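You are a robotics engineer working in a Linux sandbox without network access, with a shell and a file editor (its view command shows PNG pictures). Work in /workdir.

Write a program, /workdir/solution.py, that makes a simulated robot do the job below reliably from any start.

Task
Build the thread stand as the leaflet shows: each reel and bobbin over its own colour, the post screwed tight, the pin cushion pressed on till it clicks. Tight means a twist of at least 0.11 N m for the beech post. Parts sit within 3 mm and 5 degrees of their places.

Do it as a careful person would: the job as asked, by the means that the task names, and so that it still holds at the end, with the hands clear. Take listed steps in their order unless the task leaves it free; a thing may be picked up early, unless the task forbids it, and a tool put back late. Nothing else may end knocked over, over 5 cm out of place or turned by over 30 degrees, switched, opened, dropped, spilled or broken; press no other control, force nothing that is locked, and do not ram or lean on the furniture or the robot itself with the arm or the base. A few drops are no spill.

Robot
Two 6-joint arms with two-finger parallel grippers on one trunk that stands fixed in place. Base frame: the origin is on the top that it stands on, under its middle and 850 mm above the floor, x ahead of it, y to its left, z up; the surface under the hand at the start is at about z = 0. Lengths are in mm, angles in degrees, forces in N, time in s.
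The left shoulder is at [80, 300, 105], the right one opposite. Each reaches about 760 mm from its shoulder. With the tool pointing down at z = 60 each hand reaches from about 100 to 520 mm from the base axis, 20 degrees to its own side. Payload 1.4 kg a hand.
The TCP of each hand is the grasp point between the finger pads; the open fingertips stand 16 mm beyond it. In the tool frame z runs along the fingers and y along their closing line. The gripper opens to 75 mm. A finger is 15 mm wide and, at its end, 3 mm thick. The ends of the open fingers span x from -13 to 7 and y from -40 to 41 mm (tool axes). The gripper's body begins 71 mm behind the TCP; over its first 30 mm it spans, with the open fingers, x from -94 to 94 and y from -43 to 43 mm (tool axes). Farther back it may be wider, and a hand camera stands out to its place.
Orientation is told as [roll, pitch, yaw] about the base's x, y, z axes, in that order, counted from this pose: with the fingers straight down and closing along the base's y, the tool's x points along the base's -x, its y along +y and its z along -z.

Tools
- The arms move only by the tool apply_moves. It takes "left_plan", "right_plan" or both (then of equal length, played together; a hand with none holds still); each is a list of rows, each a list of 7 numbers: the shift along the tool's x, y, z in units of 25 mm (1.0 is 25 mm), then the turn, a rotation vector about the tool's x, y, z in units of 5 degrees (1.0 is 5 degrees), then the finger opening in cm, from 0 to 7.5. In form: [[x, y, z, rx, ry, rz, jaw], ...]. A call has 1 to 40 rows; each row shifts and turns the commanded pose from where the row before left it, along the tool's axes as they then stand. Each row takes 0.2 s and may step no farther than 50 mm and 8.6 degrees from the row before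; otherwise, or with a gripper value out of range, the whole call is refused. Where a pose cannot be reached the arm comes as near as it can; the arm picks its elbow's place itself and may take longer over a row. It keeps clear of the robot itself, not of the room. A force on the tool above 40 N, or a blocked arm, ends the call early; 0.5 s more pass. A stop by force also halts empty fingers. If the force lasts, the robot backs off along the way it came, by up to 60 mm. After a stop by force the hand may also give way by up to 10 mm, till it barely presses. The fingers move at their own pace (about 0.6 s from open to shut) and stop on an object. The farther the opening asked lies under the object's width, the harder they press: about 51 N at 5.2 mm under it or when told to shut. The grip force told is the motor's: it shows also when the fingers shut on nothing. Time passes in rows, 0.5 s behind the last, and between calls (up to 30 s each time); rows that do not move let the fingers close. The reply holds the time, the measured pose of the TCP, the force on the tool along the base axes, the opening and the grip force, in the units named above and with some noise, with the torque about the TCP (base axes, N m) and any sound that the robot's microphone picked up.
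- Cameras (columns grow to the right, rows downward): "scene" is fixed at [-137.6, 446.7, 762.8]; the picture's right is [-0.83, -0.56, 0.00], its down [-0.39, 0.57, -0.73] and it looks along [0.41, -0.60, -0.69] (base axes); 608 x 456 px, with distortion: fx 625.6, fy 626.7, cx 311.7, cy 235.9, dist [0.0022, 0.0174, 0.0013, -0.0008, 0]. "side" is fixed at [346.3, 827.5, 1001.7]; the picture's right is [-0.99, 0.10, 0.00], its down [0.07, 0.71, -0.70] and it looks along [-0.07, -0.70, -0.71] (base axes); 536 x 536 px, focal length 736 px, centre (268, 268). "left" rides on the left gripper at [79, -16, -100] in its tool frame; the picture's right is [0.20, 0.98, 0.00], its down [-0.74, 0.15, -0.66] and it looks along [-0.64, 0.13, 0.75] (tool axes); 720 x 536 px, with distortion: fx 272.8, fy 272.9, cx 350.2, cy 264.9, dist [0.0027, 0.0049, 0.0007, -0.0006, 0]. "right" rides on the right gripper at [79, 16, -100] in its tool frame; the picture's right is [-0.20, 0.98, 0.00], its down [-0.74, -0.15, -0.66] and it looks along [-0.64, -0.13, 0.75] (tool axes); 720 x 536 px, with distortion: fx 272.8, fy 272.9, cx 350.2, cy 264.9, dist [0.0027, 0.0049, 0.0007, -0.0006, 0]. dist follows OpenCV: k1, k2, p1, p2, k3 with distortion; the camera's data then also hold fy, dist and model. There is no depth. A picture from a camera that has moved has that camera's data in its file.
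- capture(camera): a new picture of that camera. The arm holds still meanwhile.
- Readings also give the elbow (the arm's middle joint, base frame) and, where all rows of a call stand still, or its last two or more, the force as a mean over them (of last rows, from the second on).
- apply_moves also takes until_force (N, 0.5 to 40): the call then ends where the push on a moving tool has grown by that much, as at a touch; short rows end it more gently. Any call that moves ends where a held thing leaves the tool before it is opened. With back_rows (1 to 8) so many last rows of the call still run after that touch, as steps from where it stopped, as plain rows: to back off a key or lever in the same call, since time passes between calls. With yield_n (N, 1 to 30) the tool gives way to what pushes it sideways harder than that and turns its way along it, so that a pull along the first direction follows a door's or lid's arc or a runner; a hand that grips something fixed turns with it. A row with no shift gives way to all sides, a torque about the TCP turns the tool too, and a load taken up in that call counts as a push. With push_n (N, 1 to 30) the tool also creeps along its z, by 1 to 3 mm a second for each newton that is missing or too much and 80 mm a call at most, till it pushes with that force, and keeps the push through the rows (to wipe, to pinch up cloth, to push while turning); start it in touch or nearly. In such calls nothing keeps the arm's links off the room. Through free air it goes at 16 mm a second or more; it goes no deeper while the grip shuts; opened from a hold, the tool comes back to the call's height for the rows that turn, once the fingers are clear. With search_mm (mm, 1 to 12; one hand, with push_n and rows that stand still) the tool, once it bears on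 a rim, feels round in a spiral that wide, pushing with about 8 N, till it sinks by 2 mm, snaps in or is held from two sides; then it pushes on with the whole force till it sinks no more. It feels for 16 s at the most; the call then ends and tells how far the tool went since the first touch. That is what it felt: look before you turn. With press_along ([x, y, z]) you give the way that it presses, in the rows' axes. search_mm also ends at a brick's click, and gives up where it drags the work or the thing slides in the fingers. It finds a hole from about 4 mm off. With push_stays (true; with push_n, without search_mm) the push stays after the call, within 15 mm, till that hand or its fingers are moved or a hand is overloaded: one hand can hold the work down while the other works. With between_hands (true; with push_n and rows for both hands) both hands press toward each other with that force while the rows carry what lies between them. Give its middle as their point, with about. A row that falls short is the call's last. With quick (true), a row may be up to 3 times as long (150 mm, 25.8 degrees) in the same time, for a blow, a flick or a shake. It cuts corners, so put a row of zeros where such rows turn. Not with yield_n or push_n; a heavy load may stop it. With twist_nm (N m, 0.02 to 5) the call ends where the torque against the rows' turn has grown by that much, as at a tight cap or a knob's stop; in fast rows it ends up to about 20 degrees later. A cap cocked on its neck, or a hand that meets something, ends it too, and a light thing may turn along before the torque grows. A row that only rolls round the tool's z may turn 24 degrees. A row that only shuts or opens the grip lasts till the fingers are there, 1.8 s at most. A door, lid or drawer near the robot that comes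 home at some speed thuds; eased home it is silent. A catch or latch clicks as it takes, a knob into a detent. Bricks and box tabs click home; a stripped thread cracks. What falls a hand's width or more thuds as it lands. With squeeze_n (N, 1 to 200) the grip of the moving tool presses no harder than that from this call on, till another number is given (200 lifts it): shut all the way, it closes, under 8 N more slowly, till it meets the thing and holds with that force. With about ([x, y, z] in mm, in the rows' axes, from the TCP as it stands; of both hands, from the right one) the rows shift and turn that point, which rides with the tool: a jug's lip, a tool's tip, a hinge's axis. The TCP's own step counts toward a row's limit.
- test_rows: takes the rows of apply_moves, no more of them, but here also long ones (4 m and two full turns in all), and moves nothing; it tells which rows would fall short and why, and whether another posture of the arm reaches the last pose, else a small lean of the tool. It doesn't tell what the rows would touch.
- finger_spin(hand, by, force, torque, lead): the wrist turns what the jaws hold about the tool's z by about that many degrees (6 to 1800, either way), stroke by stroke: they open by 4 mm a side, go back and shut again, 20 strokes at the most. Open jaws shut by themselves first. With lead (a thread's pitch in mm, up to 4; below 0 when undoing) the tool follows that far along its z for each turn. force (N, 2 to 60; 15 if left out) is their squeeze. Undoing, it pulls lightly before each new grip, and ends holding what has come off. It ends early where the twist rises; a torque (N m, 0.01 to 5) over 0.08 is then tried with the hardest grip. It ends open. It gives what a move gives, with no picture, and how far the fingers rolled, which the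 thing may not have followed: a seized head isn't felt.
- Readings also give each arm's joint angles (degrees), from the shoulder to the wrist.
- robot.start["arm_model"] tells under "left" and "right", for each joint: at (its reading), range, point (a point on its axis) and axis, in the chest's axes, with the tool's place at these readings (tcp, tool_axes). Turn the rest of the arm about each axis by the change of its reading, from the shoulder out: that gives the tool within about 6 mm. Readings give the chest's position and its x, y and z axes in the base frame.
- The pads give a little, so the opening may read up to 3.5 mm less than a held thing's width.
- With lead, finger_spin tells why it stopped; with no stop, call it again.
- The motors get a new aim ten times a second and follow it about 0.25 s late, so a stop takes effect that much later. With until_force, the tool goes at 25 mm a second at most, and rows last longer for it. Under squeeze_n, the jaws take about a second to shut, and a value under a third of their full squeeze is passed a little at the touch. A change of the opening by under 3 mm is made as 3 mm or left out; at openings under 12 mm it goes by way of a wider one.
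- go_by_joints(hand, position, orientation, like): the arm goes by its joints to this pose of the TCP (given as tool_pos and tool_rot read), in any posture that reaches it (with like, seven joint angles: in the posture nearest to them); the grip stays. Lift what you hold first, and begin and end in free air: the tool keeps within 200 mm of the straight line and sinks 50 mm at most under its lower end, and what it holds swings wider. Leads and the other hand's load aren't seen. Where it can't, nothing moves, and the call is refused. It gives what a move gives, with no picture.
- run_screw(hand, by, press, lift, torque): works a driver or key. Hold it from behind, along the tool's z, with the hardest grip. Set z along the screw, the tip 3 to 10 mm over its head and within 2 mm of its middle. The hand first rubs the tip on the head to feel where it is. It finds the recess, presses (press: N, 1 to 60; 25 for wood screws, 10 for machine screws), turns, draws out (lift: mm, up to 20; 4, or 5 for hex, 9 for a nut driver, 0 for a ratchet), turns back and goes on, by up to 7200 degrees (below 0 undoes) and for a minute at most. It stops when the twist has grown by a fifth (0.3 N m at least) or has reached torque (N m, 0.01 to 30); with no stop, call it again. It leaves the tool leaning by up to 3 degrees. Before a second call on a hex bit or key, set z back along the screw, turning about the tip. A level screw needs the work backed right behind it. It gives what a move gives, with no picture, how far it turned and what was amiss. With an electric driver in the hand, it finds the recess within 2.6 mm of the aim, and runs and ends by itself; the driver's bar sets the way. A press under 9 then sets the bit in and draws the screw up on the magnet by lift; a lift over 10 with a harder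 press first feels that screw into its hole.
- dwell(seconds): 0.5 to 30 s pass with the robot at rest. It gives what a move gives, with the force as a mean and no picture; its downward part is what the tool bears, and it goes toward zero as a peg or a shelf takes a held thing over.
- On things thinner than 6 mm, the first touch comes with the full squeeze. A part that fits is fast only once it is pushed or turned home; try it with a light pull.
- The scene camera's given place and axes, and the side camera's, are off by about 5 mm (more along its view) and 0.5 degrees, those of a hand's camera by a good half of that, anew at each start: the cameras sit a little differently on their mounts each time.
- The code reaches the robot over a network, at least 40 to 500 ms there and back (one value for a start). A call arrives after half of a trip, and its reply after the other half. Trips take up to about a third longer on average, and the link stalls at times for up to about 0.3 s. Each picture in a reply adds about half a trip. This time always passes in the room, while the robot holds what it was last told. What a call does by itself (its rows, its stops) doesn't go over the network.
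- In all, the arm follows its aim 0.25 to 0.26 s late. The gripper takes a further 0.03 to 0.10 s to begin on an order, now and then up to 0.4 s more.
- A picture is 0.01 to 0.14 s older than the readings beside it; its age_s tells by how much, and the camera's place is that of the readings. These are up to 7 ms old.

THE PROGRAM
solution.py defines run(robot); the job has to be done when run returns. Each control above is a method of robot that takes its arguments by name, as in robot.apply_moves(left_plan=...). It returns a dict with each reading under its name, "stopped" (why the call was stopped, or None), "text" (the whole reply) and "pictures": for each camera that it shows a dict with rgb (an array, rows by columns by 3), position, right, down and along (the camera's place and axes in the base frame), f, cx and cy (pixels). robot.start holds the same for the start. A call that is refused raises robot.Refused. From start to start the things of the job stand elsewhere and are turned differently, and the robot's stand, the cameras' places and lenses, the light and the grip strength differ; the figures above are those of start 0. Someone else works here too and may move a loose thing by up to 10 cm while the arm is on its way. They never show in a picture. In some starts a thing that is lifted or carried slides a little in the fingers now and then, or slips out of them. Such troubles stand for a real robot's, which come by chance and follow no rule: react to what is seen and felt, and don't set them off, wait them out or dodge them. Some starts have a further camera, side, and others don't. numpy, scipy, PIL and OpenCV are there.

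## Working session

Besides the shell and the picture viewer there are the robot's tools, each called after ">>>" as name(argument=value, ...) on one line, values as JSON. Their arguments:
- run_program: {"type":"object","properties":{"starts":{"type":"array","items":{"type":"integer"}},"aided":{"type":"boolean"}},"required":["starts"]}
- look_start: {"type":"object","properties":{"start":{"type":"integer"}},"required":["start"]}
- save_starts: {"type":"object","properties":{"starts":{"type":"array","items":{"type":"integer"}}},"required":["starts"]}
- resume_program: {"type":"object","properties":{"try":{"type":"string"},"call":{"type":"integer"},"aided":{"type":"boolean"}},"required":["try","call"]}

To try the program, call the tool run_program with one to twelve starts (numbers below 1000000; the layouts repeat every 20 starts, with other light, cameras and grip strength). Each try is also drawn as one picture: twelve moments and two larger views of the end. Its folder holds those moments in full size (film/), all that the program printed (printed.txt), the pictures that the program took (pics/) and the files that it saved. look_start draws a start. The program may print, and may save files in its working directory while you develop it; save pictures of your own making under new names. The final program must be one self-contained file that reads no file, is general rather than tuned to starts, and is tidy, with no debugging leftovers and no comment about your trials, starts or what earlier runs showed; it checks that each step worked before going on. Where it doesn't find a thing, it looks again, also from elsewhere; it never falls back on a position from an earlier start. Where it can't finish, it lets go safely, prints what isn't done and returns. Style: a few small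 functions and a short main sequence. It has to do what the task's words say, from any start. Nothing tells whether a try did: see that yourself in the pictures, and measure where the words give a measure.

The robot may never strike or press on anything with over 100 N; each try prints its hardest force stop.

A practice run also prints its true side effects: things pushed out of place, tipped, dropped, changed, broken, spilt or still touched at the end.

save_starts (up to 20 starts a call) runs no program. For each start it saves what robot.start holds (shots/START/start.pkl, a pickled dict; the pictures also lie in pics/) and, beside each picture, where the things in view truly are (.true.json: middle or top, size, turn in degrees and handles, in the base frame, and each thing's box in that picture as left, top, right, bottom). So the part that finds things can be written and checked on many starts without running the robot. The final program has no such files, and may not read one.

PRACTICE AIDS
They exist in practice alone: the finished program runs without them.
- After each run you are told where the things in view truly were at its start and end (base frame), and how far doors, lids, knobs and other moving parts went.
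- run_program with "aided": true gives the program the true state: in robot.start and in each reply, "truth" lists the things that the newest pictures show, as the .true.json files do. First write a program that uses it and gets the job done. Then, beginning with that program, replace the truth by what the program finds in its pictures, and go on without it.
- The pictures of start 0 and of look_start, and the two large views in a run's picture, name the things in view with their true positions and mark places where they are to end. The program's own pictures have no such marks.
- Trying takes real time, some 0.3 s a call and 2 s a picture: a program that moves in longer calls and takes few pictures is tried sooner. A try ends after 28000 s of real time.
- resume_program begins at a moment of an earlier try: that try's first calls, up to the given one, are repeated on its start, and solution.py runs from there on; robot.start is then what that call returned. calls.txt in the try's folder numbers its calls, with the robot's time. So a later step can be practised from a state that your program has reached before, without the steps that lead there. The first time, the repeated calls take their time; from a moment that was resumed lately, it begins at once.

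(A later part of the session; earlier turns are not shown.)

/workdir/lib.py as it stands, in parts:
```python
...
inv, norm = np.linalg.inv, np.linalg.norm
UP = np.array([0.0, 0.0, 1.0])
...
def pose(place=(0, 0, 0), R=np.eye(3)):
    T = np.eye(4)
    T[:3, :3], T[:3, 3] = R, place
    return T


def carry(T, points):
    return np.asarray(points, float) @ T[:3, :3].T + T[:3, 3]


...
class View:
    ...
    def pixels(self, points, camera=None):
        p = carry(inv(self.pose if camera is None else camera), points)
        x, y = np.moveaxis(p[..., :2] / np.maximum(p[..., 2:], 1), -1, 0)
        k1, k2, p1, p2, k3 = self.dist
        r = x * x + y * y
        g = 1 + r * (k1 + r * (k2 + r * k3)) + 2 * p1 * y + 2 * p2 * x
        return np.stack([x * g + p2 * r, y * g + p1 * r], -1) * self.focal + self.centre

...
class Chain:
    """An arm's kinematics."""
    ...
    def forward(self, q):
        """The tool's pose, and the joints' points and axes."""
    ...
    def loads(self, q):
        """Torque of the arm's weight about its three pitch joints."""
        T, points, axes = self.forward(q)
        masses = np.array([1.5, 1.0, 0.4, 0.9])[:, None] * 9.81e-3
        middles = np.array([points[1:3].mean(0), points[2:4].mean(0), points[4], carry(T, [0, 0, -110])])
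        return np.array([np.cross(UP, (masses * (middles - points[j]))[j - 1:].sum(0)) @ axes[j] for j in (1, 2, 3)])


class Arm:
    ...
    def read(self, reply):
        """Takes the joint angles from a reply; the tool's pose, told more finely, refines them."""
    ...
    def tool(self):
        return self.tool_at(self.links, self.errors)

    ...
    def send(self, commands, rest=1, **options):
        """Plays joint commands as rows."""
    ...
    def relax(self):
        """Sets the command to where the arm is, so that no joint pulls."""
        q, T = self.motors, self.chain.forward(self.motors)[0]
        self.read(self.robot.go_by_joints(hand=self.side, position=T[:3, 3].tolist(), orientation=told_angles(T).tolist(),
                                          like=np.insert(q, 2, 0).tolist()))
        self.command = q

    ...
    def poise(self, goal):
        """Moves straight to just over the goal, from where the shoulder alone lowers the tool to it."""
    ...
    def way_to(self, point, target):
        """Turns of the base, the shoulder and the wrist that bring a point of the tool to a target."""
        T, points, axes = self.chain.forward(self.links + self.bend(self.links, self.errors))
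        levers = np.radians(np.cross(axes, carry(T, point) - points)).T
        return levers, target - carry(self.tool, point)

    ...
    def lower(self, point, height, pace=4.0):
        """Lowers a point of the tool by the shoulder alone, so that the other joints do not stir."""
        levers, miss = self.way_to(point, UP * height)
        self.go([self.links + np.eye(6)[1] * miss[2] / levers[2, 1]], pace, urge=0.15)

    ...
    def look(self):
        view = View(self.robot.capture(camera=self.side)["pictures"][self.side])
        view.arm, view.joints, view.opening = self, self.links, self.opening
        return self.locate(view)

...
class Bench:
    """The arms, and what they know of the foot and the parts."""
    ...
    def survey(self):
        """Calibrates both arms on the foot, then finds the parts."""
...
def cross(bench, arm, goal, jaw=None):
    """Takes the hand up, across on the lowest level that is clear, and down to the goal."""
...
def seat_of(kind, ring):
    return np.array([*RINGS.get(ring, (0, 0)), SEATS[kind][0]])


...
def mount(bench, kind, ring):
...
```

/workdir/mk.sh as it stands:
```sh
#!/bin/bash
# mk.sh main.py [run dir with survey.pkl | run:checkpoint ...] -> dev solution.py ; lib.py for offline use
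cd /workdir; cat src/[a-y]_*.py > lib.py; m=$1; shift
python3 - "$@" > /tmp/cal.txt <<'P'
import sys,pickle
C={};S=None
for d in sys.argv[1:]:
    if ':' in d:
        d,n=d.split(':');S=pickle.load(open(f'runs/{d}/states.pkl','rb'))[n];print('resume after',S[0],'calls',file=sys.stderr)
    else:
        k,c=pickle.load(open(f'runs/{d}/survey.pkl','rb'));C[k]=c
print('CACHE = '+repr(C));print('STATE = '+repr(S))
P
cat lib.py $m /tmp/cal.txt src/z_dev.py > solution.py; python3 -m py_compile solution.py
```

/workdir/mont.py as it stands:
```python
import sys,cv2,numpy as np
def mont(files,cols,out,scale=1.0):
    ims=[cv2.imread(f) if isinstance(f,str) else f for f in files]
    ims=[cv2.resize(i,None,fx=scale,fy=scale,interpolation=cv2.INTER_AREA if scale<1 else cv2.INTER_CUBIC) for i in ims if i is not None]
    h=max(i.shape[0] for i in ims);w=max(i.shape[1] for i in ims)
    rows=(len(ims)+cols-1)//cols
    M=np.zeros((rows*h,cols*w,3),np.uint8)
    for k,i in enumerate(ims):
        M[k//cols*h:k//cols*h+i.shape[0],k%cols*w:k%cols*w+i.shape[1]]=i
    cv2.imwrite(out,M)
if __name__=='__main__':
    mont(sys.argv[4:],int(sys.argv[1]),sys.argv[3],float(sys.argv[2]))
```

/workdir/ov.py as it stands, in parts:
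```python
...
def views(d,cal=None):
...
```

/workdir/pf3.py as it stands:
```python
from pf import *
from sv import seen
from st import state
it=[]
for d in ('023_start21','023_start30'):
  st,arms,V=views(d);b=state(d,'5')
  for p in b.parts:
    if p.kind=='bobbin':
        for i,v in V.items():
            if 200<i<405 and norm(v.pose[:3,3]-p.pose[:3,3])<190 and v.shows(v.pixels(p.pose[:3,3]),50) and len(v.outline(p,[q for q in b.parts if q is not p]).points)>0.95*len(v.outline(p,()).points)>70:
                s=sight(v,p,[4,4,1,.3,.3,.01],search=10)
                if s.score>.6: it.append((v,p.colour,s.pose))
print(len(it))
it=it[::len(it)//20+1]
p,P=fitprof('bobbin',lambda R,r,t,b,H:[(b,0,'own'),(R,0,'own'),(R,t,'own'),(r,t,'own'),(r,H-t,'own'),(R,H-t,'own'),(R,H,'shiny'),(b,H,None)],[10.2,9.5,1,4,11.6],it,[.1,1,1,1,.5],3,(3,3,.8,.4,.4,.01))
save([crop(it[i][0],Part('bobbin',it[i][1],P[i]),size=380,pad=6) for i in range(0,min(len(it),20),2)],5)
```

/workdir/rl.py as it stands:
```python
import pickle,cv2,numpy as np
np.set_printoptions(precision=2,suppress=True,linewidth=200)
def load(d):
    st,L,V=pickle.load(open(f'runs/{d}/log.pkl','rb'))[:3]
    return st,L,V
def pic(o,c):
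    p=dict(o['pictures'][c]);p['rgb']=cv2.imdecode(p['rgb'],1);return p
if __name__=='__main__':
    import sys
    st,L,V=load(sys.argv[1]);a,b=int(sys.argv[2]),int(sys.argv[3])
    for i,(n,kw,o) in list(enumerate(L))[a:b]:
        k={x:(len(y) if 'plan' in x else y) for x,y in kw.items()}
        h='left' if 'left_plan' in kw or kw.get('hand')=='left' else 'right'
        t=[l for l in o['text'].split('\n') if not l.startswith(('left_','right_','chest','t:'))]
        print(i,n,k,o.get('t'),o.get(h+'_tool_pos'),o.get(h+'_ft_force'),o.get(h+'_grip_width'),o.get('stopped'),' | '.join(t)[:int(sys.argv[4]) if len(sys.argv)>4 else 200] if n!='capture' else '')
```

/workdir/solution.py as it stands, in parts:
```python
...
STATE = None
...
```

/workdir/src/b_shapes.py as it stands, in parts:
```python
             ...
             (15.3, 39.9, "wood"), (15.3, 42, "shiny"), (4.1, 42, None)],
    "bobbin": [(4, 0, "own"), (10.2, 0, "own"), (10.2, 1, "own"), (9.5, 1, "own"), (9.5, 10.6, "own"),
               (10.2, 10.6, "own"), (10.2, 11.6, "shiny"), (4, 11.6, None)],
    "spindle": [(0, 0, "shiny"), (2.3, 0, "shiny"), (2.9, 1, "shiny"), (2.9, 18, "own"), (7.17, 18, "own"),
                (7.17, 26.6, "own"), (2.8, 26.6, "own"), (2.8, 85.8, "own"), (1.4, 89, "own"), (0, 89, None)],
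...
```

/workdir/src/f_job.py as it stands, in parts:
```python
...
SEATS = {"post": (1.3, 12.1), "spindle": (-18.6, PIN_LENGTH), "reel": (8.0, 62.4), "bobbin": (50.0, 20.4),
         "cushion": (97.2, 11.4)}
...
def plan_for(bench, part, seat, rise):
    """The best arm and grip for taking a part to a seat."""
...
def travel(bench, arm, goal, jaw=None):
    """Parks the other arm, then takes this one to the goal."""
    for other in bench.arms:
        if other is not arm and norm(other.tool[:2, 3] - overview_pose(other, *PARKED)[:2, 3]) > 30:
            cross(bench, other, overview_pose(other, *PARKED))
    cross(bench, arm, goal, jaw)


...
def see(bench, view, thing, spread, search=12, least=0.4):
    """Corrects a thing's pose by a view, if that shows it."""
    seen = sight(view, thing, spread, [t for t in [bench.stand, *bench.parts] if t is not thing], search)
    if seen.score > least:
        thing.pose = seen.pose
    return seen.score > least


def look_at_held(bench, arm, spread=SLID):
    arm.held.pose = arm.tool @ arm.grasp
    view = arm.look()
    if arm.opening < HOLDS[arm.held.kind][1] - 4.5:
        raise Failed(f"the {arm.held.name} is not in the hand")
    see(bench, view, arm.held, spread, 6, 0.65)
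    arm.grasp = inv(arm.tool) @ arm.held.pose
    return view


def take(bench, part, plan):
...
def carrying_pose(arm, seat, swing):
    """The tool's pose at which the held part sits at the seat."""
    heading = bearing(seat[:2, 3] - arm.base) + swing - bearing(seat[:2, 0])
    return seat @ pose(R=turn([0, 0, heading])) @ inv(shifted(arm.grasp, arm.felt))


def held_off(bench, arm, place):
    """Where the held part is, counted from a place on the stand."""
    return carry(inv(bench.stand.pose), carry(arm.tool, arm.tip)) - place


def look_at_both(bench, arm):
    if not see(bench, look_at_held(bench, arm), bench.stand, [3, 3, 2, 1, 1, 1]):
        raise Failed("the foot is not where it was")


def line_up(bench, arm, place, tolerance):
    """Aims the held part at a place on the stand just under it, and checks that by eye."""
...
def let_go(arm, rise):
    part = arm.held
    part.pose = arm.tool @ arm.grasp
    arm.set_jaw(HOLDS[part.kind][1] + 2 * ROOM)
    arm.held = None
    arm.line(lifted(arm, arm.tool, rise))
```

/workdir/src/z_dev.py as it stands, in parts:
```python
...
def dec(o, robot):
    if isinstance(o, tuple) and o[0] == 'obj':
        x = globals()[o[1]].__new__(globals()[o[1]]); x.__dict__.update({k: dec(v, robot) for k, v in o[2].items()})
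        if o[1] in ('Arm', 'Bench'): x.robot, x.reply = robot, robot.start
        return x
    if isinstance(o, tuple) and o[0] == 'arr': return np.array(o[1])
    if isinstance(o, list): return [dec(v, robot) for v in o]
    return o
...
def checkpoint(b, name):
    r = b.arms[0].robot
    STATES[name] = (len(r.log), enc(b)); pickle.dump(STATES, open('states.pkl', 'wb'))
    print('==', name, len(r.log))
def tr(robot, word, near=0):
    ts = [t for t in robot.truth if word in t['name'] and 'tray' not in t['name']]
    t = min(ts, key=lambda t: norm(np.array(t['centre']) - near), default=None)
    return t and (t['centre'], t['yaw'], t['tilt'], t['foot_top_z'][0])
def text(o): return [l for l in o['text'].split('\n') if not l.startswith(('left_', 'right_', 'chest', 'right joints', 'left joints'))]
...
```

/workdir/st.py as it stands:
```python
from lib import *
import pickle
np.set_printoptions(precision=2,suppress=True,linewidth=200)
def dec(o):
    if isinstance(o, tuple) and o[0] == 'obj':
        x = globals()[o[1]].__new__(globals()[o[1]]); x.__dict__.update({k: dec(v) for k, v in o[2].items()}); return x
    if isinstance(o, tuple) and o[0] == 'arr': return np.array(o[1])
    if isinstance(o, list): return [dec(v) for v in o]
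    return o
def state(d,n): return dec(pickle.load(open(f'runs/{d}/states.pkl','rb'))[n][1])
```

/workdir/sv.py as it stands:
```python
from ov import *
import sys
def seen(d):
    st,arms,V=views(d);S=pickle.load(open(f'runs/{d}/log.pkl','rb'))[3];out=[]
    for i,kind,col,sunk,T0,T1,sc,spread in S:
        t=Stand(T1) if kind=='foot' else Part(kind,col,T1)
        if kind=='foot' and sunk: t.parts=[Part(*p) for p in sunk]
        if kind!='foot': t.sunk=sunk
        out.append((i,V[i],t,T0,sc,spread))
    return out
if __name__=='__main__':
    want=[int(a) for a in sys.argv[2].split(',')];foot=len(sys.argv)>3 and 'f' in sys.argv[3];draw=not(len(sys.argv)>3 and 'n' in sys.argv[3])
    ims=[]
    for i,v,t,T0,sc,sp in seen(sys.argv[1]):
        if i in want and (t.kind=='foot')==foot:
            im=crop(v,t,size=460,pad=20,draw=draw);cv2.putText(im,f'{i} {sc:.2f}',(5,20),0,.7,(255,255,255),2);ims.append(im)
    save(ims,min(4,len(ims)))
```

View /workdir/v/m1.png

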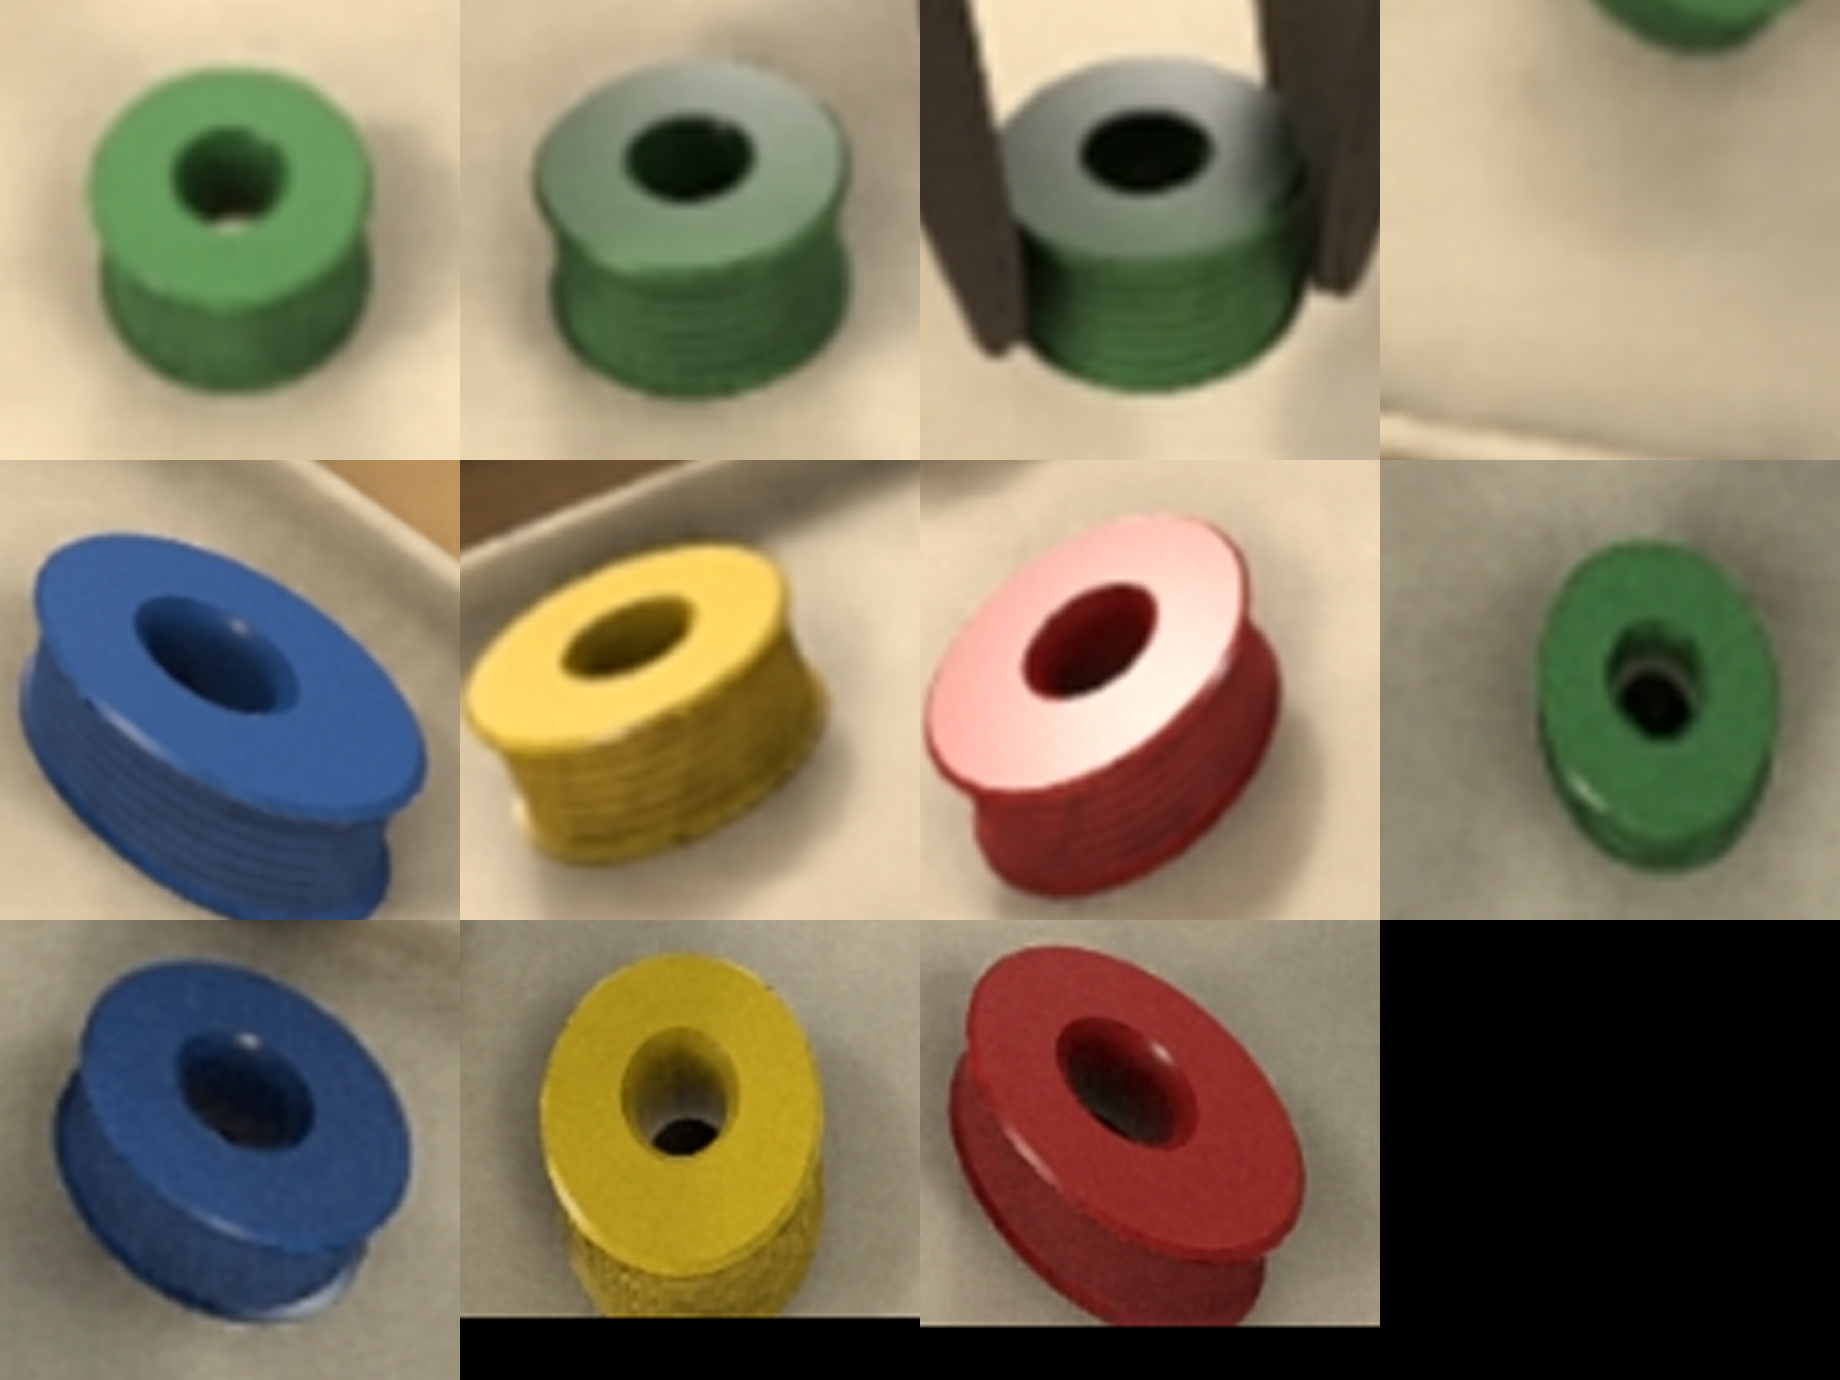

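```bash
cd /workdir; sed -i 's/^    if p.kind==.bobbin.:/    if p.kind=="bobbin":\n        p=Part(p.kind,p.colour,p.pose)/; s/for q in b.parts if q is not p/for q in b.parts if q.name!=p.name/; s/s.score>.6/s.score>.5/' pf3.py; time python3 pf3.py
```

```text
17
bobbin [10.29  9.66  1.03  4.16 11.56] sd [0.02 0.04 0.08 0.02 0.05] res 0.2630324966557216 scores [0.65 0.59 0.62 0.6  0.86 0.88 0.66 0.65 0.67 0.67 0.61 0.88 0.87 0.85 0.78 0.7  0.75]
  mean step [-0.05 -0.09  0.16 -0.03  0.02 -0.  ]
real	0m7.082s
user	0m7.078s
sys	0m0.208s
```

View /workdir/v/m1.png

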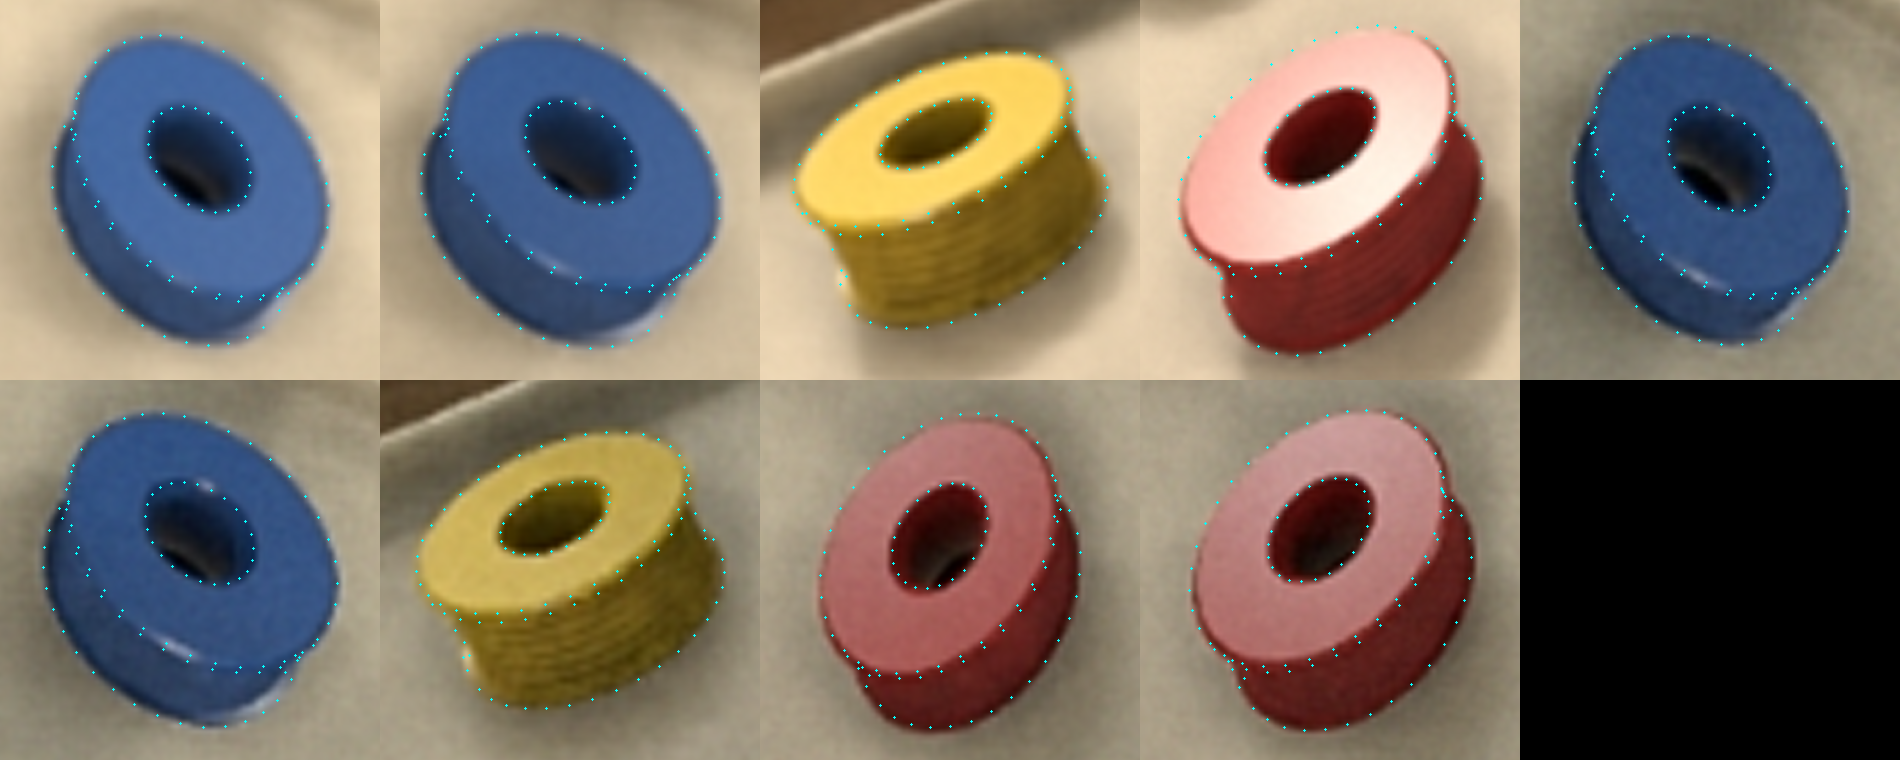

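```bash
cd /workdir; python3 - <<'E'
s=open('src/b_shapes.py').read()
a=s.index('    "bobbin": [');b=s.index('    "spindle": [')
s=s[:a]+'    "bobbin": [(4.15, 0, "own"), (10.25, 0, "own"), (9.8, 5.8, "own"), (10.25, 11.6, "shiny"), (4.15, 11.6, None)],\n'+s[b:]
open('src/b_shapes.py','w').write(s)
s=open('src/f_job.py').read()
s=s.replace("see(bench, view, arm.held, spread, 6, 0.65)","see(bench, view, arm.held, spread, 6, 0.65 if arm.held.kind == 'spindle' else 0.45)")
open('src/f_job.py','w').write(s)
E
cat > x11.py <<'E'
VERBOSE = False
def show(robot, arm, b, entry):
    near = carry(b.stand.pose, entry)
    print('   ', held_off(b, arm, entry), arm.reply[arm.side + '_ft_force'], 'held', tr(robot, arm.held.kind, near)[:3], 'spindle', tr(robot, 'spindle', near)[:3])
def run(robot):
    b = Bench(robot); b.survey()
    for kind, ring in [('spindle', 'green'), ('spindle', 'blue'), ('reel', 'green'), ('bobbin', 'green'), ('bobbin', 'blue')]:
        if kind != 'bobbin':
            mount(b, kind, ring); continue
        seat = seat_of(kind, ring); entry = seat + UP * SEATS[kind][1]
        part = [p for p in b.parts if p.name == ring + ' bobbin'][0]
        plan = plan_for(b, part, b.stand.pose @ pose(seat), 38); arm = plan.arm
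        take(b, part, plan)
        travel(b, arm, carrying_pose(arm, b.stand.pose @ pose(entry + UP * 18), plan.place_swing))
        look_at_both(b, arm)
        arm.poise(carrying_pose(arm, b.stand.pose @ pose(entry), plan.place_swing))
        line_up(b, arm, entry, 0.8); show(robot, arm, b, entry); checkpoint(b, ring)
        for k in range(5):
            arm.lower(arm.tip, carry(arm.tool, arm.tip)[2] - (16 if k == 0 else 8)); look_at_both(b, arm); show(robot, arm, b, entry)
            if held_off(b, arm, entry)[2] < -13: break
        print(text(robot.log[-2][2]))
        let_go(arm, 30); arm.look(); print(tr(robot, ring + ' machine'))
        b.parts.remove(part)
E
./mk.sh x11.py 023_start21 023_start30
```

```text
(no output)
```

>>> run_program(starts=[21,30], aided=true)

```text
start 21: the program ran to its end; ended at 214 s after 169 calls; force stops 0; side effects: none; picture: runs/024_start21/film.png
truly, at the start (base frame, mm): stone stand foot middle [304.0, -59.0, 21.0], turned -94.0 degrees; brass spindle middle [345.0, 232.0, 53.0], turned -90.0 degrees; red cotton reel middle [330.0, -302.0, 25.0], turned -89.0 degrees; red machine bobbin middle [259.0, -252.0, 10.0], turned -89.0 degrees; brass spindle middle [345.0, 187.0, 53.0], turned -90.0 degrees; blue cotton reel middle [328.0, -200.0, 25.0], turned -89.0 degrees; blue machine bobbin middle [261.0, -354.0, 10.0], turned -89.0 degrees; brass spindle middle [345.0, 143.0, 53.0], turned -90.0 degrees; yellow cotton reel middle [331.0, -353.0, 25.0], turned -89.0 degrees; yellow machine bobbin middle [258.0, -201.0, 10.0], turned -89.0 degrees; brass spindle middle [345.0, 97.0, 53.0], turned -90.0 degrees; green cotton reel middle [329.0, -251.0, 25.0], turned -89.0 degrees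; green machine bobbin middle [260.0, -303.0, 10.0], turned -89.0 degrees; beech post middle [268.0, 210.0, 58.0], turned -90.0 degrees; purple pin cushion middle [268.0, 125.0, 22.0], turned -90.0 degrees; reel tray middle [295.0, -277.0, 6.0], turned -89.0 degrees
truly, at the end (base frame, mm): stone stand foot middle [304.0, -59.0, 21.0], turned -94.0 degrees; brass spindle middle [345.0, 232.0, 53.0], turned -90.0 degrees; red cotton reel middle [330.0, -302.0, 25.0], turned -89.0 degrees; red machine bobbin middle [259.0, -252.0, 10.0], turned -89.0 degrees; brass spindle middle [345.0, 187.0, 53.0], turned -90.0 degrees; blue cotton reel middle [328.0, -200.0, 25.0], turned -89.0 degrees; blue machine bobbin middle [253.0, -103.0, 89.0], turned -27.0 degrees; brass spindle middle [253.0, -103.0, 54.0], turned -127.0 degrees; yellow cotton reel middle [331.0, -353.0, 25.0], turned -89.0 degrees; yellow machine bobbin middle [259.0, -201.0, 10.0], turned -89.0 degrees; brass spindle middle [348.0, -110.0, 54.0], turned -95.0 degrees; green cotton reel middle [348.0, -111.0, 57.0], turned -124.0 degrees; green machine bobbin middle [349.0, -110.0, 101.0], turned -42.0 degrees; beech post middle [268.0, 210.0, 58.0], turned -90.0 degrees; purple pin cushion middle [268.0, 125.0, 22.0], turned -90.0 degrees; reel tray middle [295.0, -277.0, 6.0], turned -89.0 degrees
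spindle green right (17, -12, 0)
lined 8 [1.02 0.97 6.44] 0.06 1.2 lowered [-0.1  -0.2  -9.61] [0.2, -0.7, -0.2]
home [ 0.14 -0.1  -1.05] [-1.1, -1.1, 2.9]
confirm brass spindle [-0.75 -0.53  0.45 -0.07  0.28 -0.  ]
spindle blue left (12, 0, 0)
lined 7 [ 0.29 -0.56  4.24] 0.07 0.7  see 64 brass spindle 0.5 47 [ 0.  0.  0. -0.  0.]
lowered [-0.74  1.   -7.52] [-0.5, 0.9, -0.5]
home [-0.77  1.29  0.52] [-1.4, 3.3, 2.2]
confirm brass spindle [-0.29  0.25 -0.26 -0.    0.18 -0.  ]
reel green right (12, 60, 0)
lined 3 [0.69 0.55 6.89] 0.86 1.5 lowered [  0.23   0.21 -10.48] [-0.8, -0.9, 0.6]
home [-1.41 -0.9   0.98] [-1.5, -1.7, 4.9]
confirm green reel [ 0.25 -0.39 -0.07  0.4  -0.94 -0.  ]
 see 124 green bobbin 0.45 72 [ 0. -0.  0. -0.  0.]
    [-0.64  0.11  6.45] [0.2, 0.2, -1.2] held ([348.0, -111.0, 108.0], -42.0, 1) spindle ([348.0, -111.0, 54.0], -95.0, 0)
== green 125
    [-0.56  0.19 -1.35] [-1.7, -0.8, 4.5] held ([349.0, -110.0, 101.0], -42.0, 0) spindle ([348.0, -110.0, 54.0], -95.0, 0)
    [-0.43  0.22 -1.46] [-2.0, -1.3, 4.6] held ([349.0, -110.0, 101.0], -42.0, 0) spindle ([348.0, -110.0, 54.0], -95.0, 0)
    [-0.36  0.21 -1.57] [-1.5, -2.1, 4.6] held ([349.0, -110.0, 101.0], -42.0, 0) spindle ([348.0, -110.0, 54.0], -95.0, 0)
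    [-0.12  0.27 -1.76] [-2.7, -1.7, 6.4] held ([349.0, -110.0, 101.0], -42.0, 0) spindle ([348.0, -110.0, 54.0], -95.0, 1)
    [-0.02  0.31 -1.92] [-2.0, -2.1, 6.4] held ([349.0, -110.0, 101.0], -42.0, 0) spindle ([349.0, -110.0, 54.0], -95.0, 1)
['t: 174.4']
([349.0, -110.0, 101.0], -42.0, 1, 95.0)
    [ 0.15 -0.52  7.19] [-0.1, 0.5, 0.6] held ([253.0, -103.0, 110.0], -27.0, 1) spindle ([252.0, -103.0, 54.0], -127.0, 0)
== blue 160
    [-0.01 -0.12 -4.96] [-2.1, -1.3, 2.7] held ([253.0, -103.0, 98.0], -27.0, 2) spindle ([253.0, -103.0, 54.0], -127.0, 0)
    [-0.07 -0.23 -9.76] [-0.6, -1.5, 1.9] held ([253.0, -103.0, 93.0], -27.0, 3) spindle ([253.0, -103.0, 54.0], -127.0, 0)
    [ -0.33  -0.41 -13.88] [-2.2, -1.2, 2.3] held ([253.0, -103.0, 89.0], -27.0, 3) spindle ([253.0, -103.0, 54.0], -127.0, 0)
['t: 210.5']
([253.0, -103.0, 89.0], -27.0, 3, 82.0)

start 30: the program ran to its end; ended at 86 s after 67 calls; force stops 0; side effects: none; picture: runs/024_start30/film.png
truly, at the start (base frame, mm): stone stand foot middle [303.0, -118.0, 21.0], turned -96.0 degrees; brass spindle middle [345.0, 182.0, 53.0], turned -90.0 degrees; red cotton reel middle [335.0, -350.0, 25.0], turned -90.0 degrees; red machine bobbin middle [265.0, -300.0, 10.0], turned -90.0 degrees; brass spindle middle [345.0, 137.0, 53.0], turned -90.0 degrees; blue cotton reel middle [335.0, -248.0, 25.0], turned -90.0 degrees; blue machine bobbin middle [265.0, -402.0, 10.0], turned -90.0 degrees; brass spindle middle [345.0, 93.0, 53.0], turned -90.0 degrees; yellow cotton reel middle [335.0, -402.0, 25.0], turned -90.0 degrees; yellow machine bobbin middle [265.0, -249.0, 10.0], turned -90.0 degrees; brass spindle middle [345.0, 47.0, 53.0], turned -90.0 degrees; green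 cotton reel middle [335.0, -299.0, 25.0], turned -90.0 degrees; green machine bobbin middle [265.0, -351.0, 10.0], turned -90.0 degrees; beech post middle [268.0, 160.0, 58.0], turned -90.0 degrees; purple pin cushion middle [268.0, 75.0, 22.0], turned -90.0 degrees; reel tray middle [300.0, -325.0, 6.0], turned -90.0 degrees
truly, at the end (base frame, mm): stone stand foot middle [303.0, -118.0, 21.0], turned -96.0 degrees; brass spindle middle [345.0, 183.0, 53.0], turned -90.0 degrees; red cotton reel middle [335.0, -350.0, 25.0], turned -90.0 degrees; red machine bobbin middle [265.0, -299.0, 10.0], turned -90.0 degrees; brass spindle middle [345.0, 138.0, 53.0], turned -90.0 degrees; blue cotton reel middle [335.0, -248.0, 25.0], turned -90.0 degrees; blue machine bobbin middle [265.0, -401.0, 10.0], turned -90.0 degrees; brass spindle middle [250.0, -162.0, 54.0], turned -94.0 degrees; yellow cotton reel middle [335.0, -401.0, 25.0], turned -90.0 degrees; yellow machine bobbin middle [265.0, -248.0, 10.0], turned -90.0 degrees; brass spindle middle [345.0, -171.0, 54.0], turned -105.0 degrees; green cotton reel middle [292.0, -274.0, 25.0], turned -88.0 degrees; green machine bobbin middle [265.0, -350.0, 10.0], turned -90.0 degrees; beech post middle [268.0, 160.0, 58.0], turned -90.0 degrees; purple pin cushion middle [268.0, 75.0, 22.0], turned -90.0 degrees; reel tray middle [300.0, -325.0, 6.0], turned -90.0 degrees
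spindle green right (12, -12, 0)
lined 4 [1.03 1.11 6.32] 0.42 1.5 lowered [-0.84 -0.33 -9.91] [-1.5, -0.3, -0.7]
home [-0.6  -0.51 -0.28] [-0.8, -1.3, 4.0]
confirm brass spindle [-0.52 -0.24  0.29  0.08 -0.23 -0.  ]
spindle blue right (17, -12, 0)
lined 5 [1.09 1.52 5.82] 0.4 1.8  see 57 brass spindle 0.42 44 [-0. -0.  0.  0. -0.]
lowered [-0.71 -0.73 -9.61] [-0.6, 0.0, 0.9]
home [-0.68 -0.47  0.14] [-2.1, -2.1, 5.8]
confirm brass spindle [-0.67 -0.43 -0.06 -0.17  0.41  0.  ]
reel green right (12, -72, 0)
 see 66 green reel 0.04 206 [ 0. -0.  0.  0.  0.]
Traceback (most recent call last):
  File "solution.py", line 1285, in run
    _run(tap)
    ~~~~^^^^^
  File "solution.py", line 1211, in run
    mount(b, kind, ring); continue
    ~~~~~^^^^^^^^^^^^^^^
  File "solution.py", line 1193, in mount
    take(bench, part, plan)
    ~~~~^^^^^^^^^^^^^^^^^^^
  File "solution.py", line 1045, in take
    raise Failed(f"the {part.name} is not where it was")
<run_path>.Failed: the green reel is not where it was
```

```bash
cd /workdir; cat > kk.py <<'E'
from ov import *
import sys
for d in ('023_start21','023_start30','023_start0'):
  st,L,V,SE,SN=pickle.load(open(f'runs/{d}/log.pkl','rb'))
  for h in('right','left'):
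    ch=Chain(st,h);X=[];Y=[];G=[]
    for i,side,m0,c0,c,m,T,n in SN:
        if side!=h: continue
        o=L[i][2];T,pts,ax=ch.forward(m);F=np.array(o[h+'_ft_force']);M=np.array(o[h+'_ft_torque'])
        tau=(np.cross(ax,T[:3,3]-pts)/1000)@F+ax@M
        X.append(m-c);Y.append(tau);G.append(np.r_[0,ch.loads(m),0,0])
    X,Y,G=map(np.array,(X,Y,G));out=[]
    for j in range(6):
        A=np.c_[X[:,j],G[:,j],np.ones(len(X))];w=np.ones(len(X))
        for _ in range(8):
            p=np.linalg.lstsq(A*w[:,None],Y[:,j]*w,rcond=None)[0];r=A@p-Y[:,j];w=1/np.sqrt(1+(r/.05)**2)
        out.append('%.3f %.2f %.2f sd %.3f'%(*p,np.median(abs(r))*1.5))
    print(d,h,' | '.join(out))
E
python3 kk.py; python3 - <<'E'
from ov import *
st,arms,V=views('023_start21')
best=max((i for i in V if i>200),key=lambda i:-norm(V[i].pixels(np.array([520,-60,0.]))-[360,268]))
v=V[best];x,y=np.meshgrid(np.arange(680,400,-.3),np.arange(130,-250,-.3),indexing='ij')
px=v.pixels(np.stack([x,y,0*x],-1)).astype('f');cv2.imwrite('v/m2.png',cv2.remap(v.rgb,px[...,0],px[...,1],cv2.INTER_CUBIC)[...,::-1]);print(best)
E
ls v
```

```text
023_start21 right 0.244 0.00 0.02 sd 0.174 | 0.130 -0.01 -0.06 sd 0.422 | 0.752 0.38 -1.78 sd 0.472 | -0.274 0.42 -0.04 sd 0.473 | 0.027 0.00 -0.01 sd 0.104 | 0.033 0.00 0.01 sd 0.042
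023_start21 left 0.274 0.00 0.00 sd 0.213 | -0.109 0.03 -0.17 sd 0.316 | 0.872 -0.65 2.86 sd 0.410 | -0.402 -1.15 0.28 sd 0.462 | -0.031 0.00 0.00 sd 0.106 | 0.064 0.00 -0.00 sd 0.035
023_start30 right 0.329 0.00 -0.01 sd 0.156 | 0.016 -0.01 -0.08 sd 0.291 | 0.645 -0.21 0.91 sd 0.386 | -0.296 0.17 0.05 sd 0.408 | -0.014 0.00 -0.01 sd 0.102 | 0.054 0.00 0.01 sd 0.041
023_start30 left 0.209 0.00 -0.01 sd 0.191 | -0.016 0.04 -0.33 sd 0.414 | 0.692 -0.67 3.03 sd 0.577 | -0.111 -0.41 0.13 sd 0.538 | 0.006 0.00 0.00 sd 0.083 | 0.083 0.00 0.00 sd 0.040
023_start0 right 0.318 0.00 -0.04 sd 0.160 | 0.147 0.01 -0.16 sd 0.371 | 0.836 -0.03 0.06 sd 0.458 | -0.110 -0.09 -0.06 sd 0.517 | 0.027 0.00 0.01 sd 0.089 | 0.026 0.00 -0.00 sd 0.037
023_start0 left 0.342 0.00 -0.00 sd 0.178 | -0.154 0.01 -0.08 sd 0.372 | 1.019 -0.02 -0.01 sd 0.482 | -0.276 -0.68 0.21 sd 0.589 | 0.000 0.00 0.02 sd 0.102 | 0.052 0.00 -0.00 sd 0.036
470
a.png
b.png
m1.png
m2.png[ WARN:0@0.440] global loadsave.cpp:1063 imwrite_ Unsupported depth image for selected encoder is fallbacked to CV_8U.
```

```bash
cd /workdir; cat > x12.py <<'E'
VERBOSE = False
def show(robot, arm, b, entry):
    near = carry(b.stand.pose, entry)
    print('   ', held_off(b, arm, entry), arm.reply[arm.side + '_ft_force'], arm.motors, 'held', tr(robot, arm.held.kind, near)[:3], 'spindle', tr(robot, 'spindle', near)[:3])
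def run(robot):
    b = dec(STATE[1], robot); arm = [a for a in b.arms if a.held][0]
    seat = seat_of('bobbin', 'green'); entry = seat + UP * SEATS['bobbin'][1]
    arm.lower(arm.tip, carry(arm.tool, arm.tip)[2] - 16); look_at_both(b, arm); show(robot, arm, b, entry)
    for f in (5, 8, 12, 16, 20):
        r = robot.apply_moves(**{arm.side + "_plan": [[0.0] * 6 + [arm.jaw / 10]] * 10}, push_n=f, press_along=(-UP @ arm.tool[:3, :3]).tolist())
        arm.read(r); print(f, text(r), r['stopped']); look_at_both(b, arm); show(robot, arm, b, entry)
        arm.relax(); look_at_both(b, arm); show(robot, arm, b, entry)
    let_go(arm, 30); arm.look(); print(tr(robot, 'green machine'))
E
./mk.sh x12.py 024_start21:green
```

```text
resume after 125 calls
```

>>> resume_program(try="024_start21", call=125, aided=true)

```text
start 21: the program ran to its end; ended at 192 s after 25 calls; force stops 0; side effects: none; picture: runs/025_start21/film.png
truly, at the start (base frame, mm): stone stand foot middle [304.0, -59.0, 21.0], turned -94.0 degrees; brass spindle middle [345.0, 232.0, 53.0], turned -90.0 degrees; red cotton reel middle [330.0, -302.0, 25.0], turned -89.0 degrees; red machine bobbin middle [259.0, -252.0, 10.0], turned -89.0 degrees; brass spindle middle [345.0, 187.0, 53.0], turned -90.0 degrees; blue cotton reel middle [328.0, -200.0, 25.0], turned -89.0 degrees; blue machine bobbin middle [261.0, -354.0, 10.0], turned -89.0 degrees; brass spindle middle [345.0, 143.0, 53.0], turned -90.0 degrees; yellow cotton reel middle [331.0, -353.0, 25.0], turned -89.0 degrees; yellow machine bobbin middle [258.0, -201.0, 10.0], turned -89.0 degrees; brass spindle middle [345.0, 97.0, 53.0], turned -90.0 degrees; green cotton reel middle [329.0, -251.0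, 25.0], turned -89.0 degrees; green machine bobbin middle [260.0, -303.0, 10.0], turned -89.0 degrees; beech post middle [268.0, 210.0, 58.0], turned -90.0 degrees; purple pin cushion middle [268.0, 125.0, 22.0], turned -90.0 degrees; reel tray middle [295.0, -277.0, 6.0], turned -89.0 degrees
truly, at the end (base frame, mm): stone stand foot middle [304.0, -59.0, 21.0], turned -94.0 degrees; brass spindle middle [345.0, 232.0, 53.0], turned -90.0 degrees; red cotton reel middle [330.0, -302.0, 25.0], turned -89.0 degrees; red machine bobbin middle [259.0, -252.0, 10.0], turned -89.0 degrees; brass spindle middle [345.0, 187.0, 53.0], turned -90.0 degrees; blue cotton reel middle [328.0, -200.0, 25.0], turned -89.0 degrees; blue machine bobbin middle [261.0, -354.0, 10.0], turned -89.0 degrees; brass spindle middle [252.0, -103.0, 54.0], turned -127.0 degrees; yellow cotton reel middle [331.0, -353.0, 25.0], turned -89.0 degrees; yellow machine bobbin middle [259.0, -201.0, 10.0], turned -89.0 degrees; brass spindle middle [348.0, -110.0, 54.0], turned -98.0 degrees; green cotton reel middle [349.0, -110.0, 57.0], turned -125.0 degrees; green machine bobbin middle [348.0, -110.0, 94.0], turned -37.0 degrees; beech post middle [268.0, 210.0, 58.0], turned -90.0 degrees; purple pin cushion middle [268.0, 125.0, 22.0], turned -90.0 degrees; reel tray middle [295.0, -277.0, 6.0], turned -89.0 degrees
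 see 1 green bobbin 0.31 35 [ 0.  0. -0. -0.  0.]
    [-0.51  0.18 -1.33] [-2.3, -0.9, 3.6] [35.09 12.17 92.11 60.39 91.4  -4.43] held ([349.0, -110.0, 101.0], -42.0, 0) spindle ([348.0, -110.0, 54.0], -95.0, 0)
5 ['t: 169.6'] None
    [-0.04  0.25 -1.69] [-1.4, 0.0, 7.0] [35.12 12.2  92.14 60.23 91.39 -4.41] held ([349.0, -110.0, 101.0], -42.0, 0) spindle ([348.0, -110.0, 54.0], -95.0, 1)
    [ 0.16  0.26 -1.94] [0.3, 0.2, 2.0] [35.   12.13 92.05 60.19 91.37 -4.49] held ([350.0, -110.0, 101.0], -42.0, 0) spindle ([349.0, -110.0, 54.0], -95.0, 1)
8 ['t: 174.1'] None
    [ 1.48  0.97 -3.43] [1.1, 0.8, 8.5] [34.98 11.4  93.15 58.49 91.38 -4.41] held ([352.0, -108.0, 101.0], -42.0, 2) spindle ([350.0, -109.0, 54.0], -95.0, 3)
 see 9 green bobbin 0.0 0 [-0. -0.  0. -0. -0.]
    [ 2.19  1.23 -4.04] [-0.6, -0.7, 1.3] [35.   11.38 93.09 58.29 91.43 -4.4 ] held ([353.0, -108.0, 101.0], -42.0, 2) spindle ([350.0, -109.0, 54.0], -95.0, 4)
12 ['t: 178.5'] None
    [ 4.67  2.74 -9.39] [0.0, 0.4, 10.9] [34.96 10.2  95.82 54.53 91.34 -4.38] held ([356.0, -105.0, 97.0], -42.0, 4) spindle ([352.0, -108.0, 54.0], -95.0, 7)
 see 13 green bobbin 0.0 0 [ 0.  0. -0.  0.  0.]
    [ 4.78  2.63 -9.49] [-0.7, 0.5, 3.4] [34.96 10.12 95.7  54.61 91.34 -4.38] held ([356.0, -105.0, 97.0], -42.0, 4) spindle ([352.0, -107.0, 54.0], -95.0, 7)
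16 ['t: 183.0'] None
    [  6.33   4.02 -12.79] [-2.4, -0.5, 15.1] [34.93  8.33 98.93 50.8  91.14 -4.32] held ([357.0, -103.0, 95.0], -41.0, 4) spindle ([353.0, -107.0, 54.0], -95.0, 9)
    [  6.04   3.78 -12.61] [-1.3, -1.3, 3.4] [34.95  8.19 98.79 50.98 91.15 -4.31] held ([357.0, -103.0, 95.0], -40.0, 4) spindle ([353.0, -107.0, 54.0], -95.0, 9)
20 ['t: 187.5'] None
 see 19 green bobbin 0.0 0 [ 0. -0.  0.  0.  0.]
    [  8.16   5.42 -14.52] [-3.5, -2.1, 17.8] [ 34.92   5.93 102.62  46.4   90.99  -4.32] held ([358.0, -102.0, 94.0], -35.0, 2) spindle ([353.0, -106.0, 54.0], -95.0, 10)
 see 21 green bobbin 0.0 0 [ 0.  0.  0.  0. -0.]
    [  7.36   4.95 -13.89] [-0.6, -0.5, 3.8] [ 34.95   5.63 102.59  46.63  91.1   -4.3 ] held ([357.0, -103.0, 94.0], -35.0, 2) spindle ([353.0, -106.0, 54.0], -96.0, 9)
([348.0, -110.0, 94.0], -37.0, 9, 86.0)
```

View /workdir/v/m2.png

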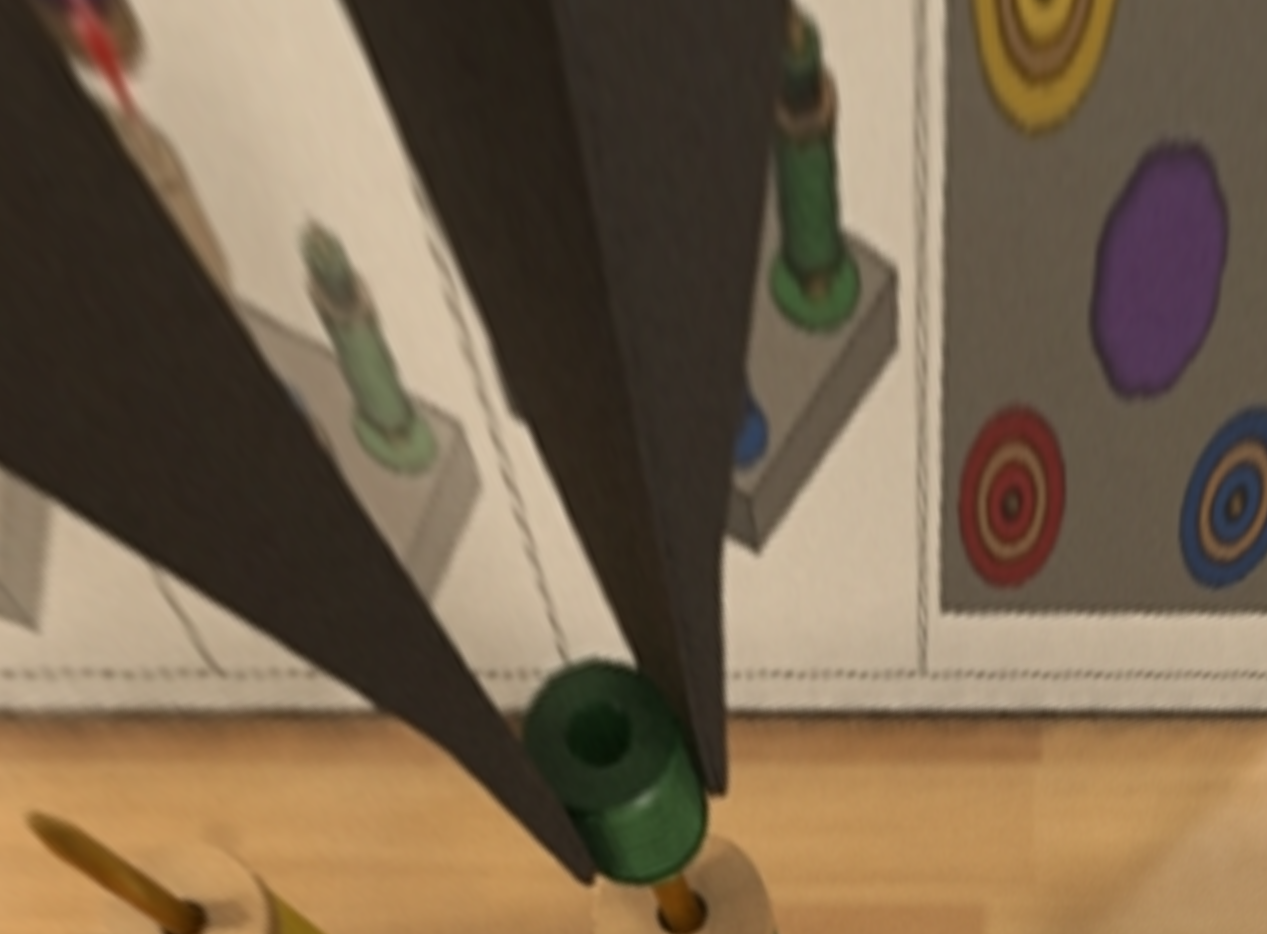

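```bash
cd /workdir; cat > x12.py <<'E'
VERBOSE = False
def show(robot, arm, b, entry):
    near = carry(b.stand.pose, entry)
    print('   ', held_off(b, arm, entry), arm.reply[arm.side + '_ft_force'], arm.motors, 'held', tr(robot, arm.held.kind, near)[:3:2], 'spindle', tr(robot, 'spindle', near)[:3:2])
def run(robot):
    b = dec(STATE[1], robot); arm = [a for a in b.arms if a.held][0]
    seat = seat_of('bobbin', 'green'); entry = seat + UP * SEATS['bobbin'][1]
    arm.lower(arm.tip, carry(arm.tool, arm.tip)[2] - 11); arm.look(); show(robot, arm, b, entry)
    q0 = arm.motors; K = np.radians([80, 80, 80, 20, 10, 10])
    for f in (3, 6, 9, 12, 15, 18, 21):
        levers, _ = arm.way_to(arm.tip, UP)
        tau = -np.degrees(levers[2]) * f / 1000
        arm.send([q0 + tau / K + [0, .5, 0, 0, 0, 0]], rest=4); arm.look()
        print(f, 'tau', tau, 'defl', arm.command - arm.motors); show(robot, arm, b, entry)
        if held_off(b, arm, entry)[2] < -18: break
    arm.relax()
    let_go(arm, 30); arm.look(); print(tr(robot, 'green machine'))
E
./mk.sh x12.py 024_start21:green
```

```text
resume after 125 calls
```

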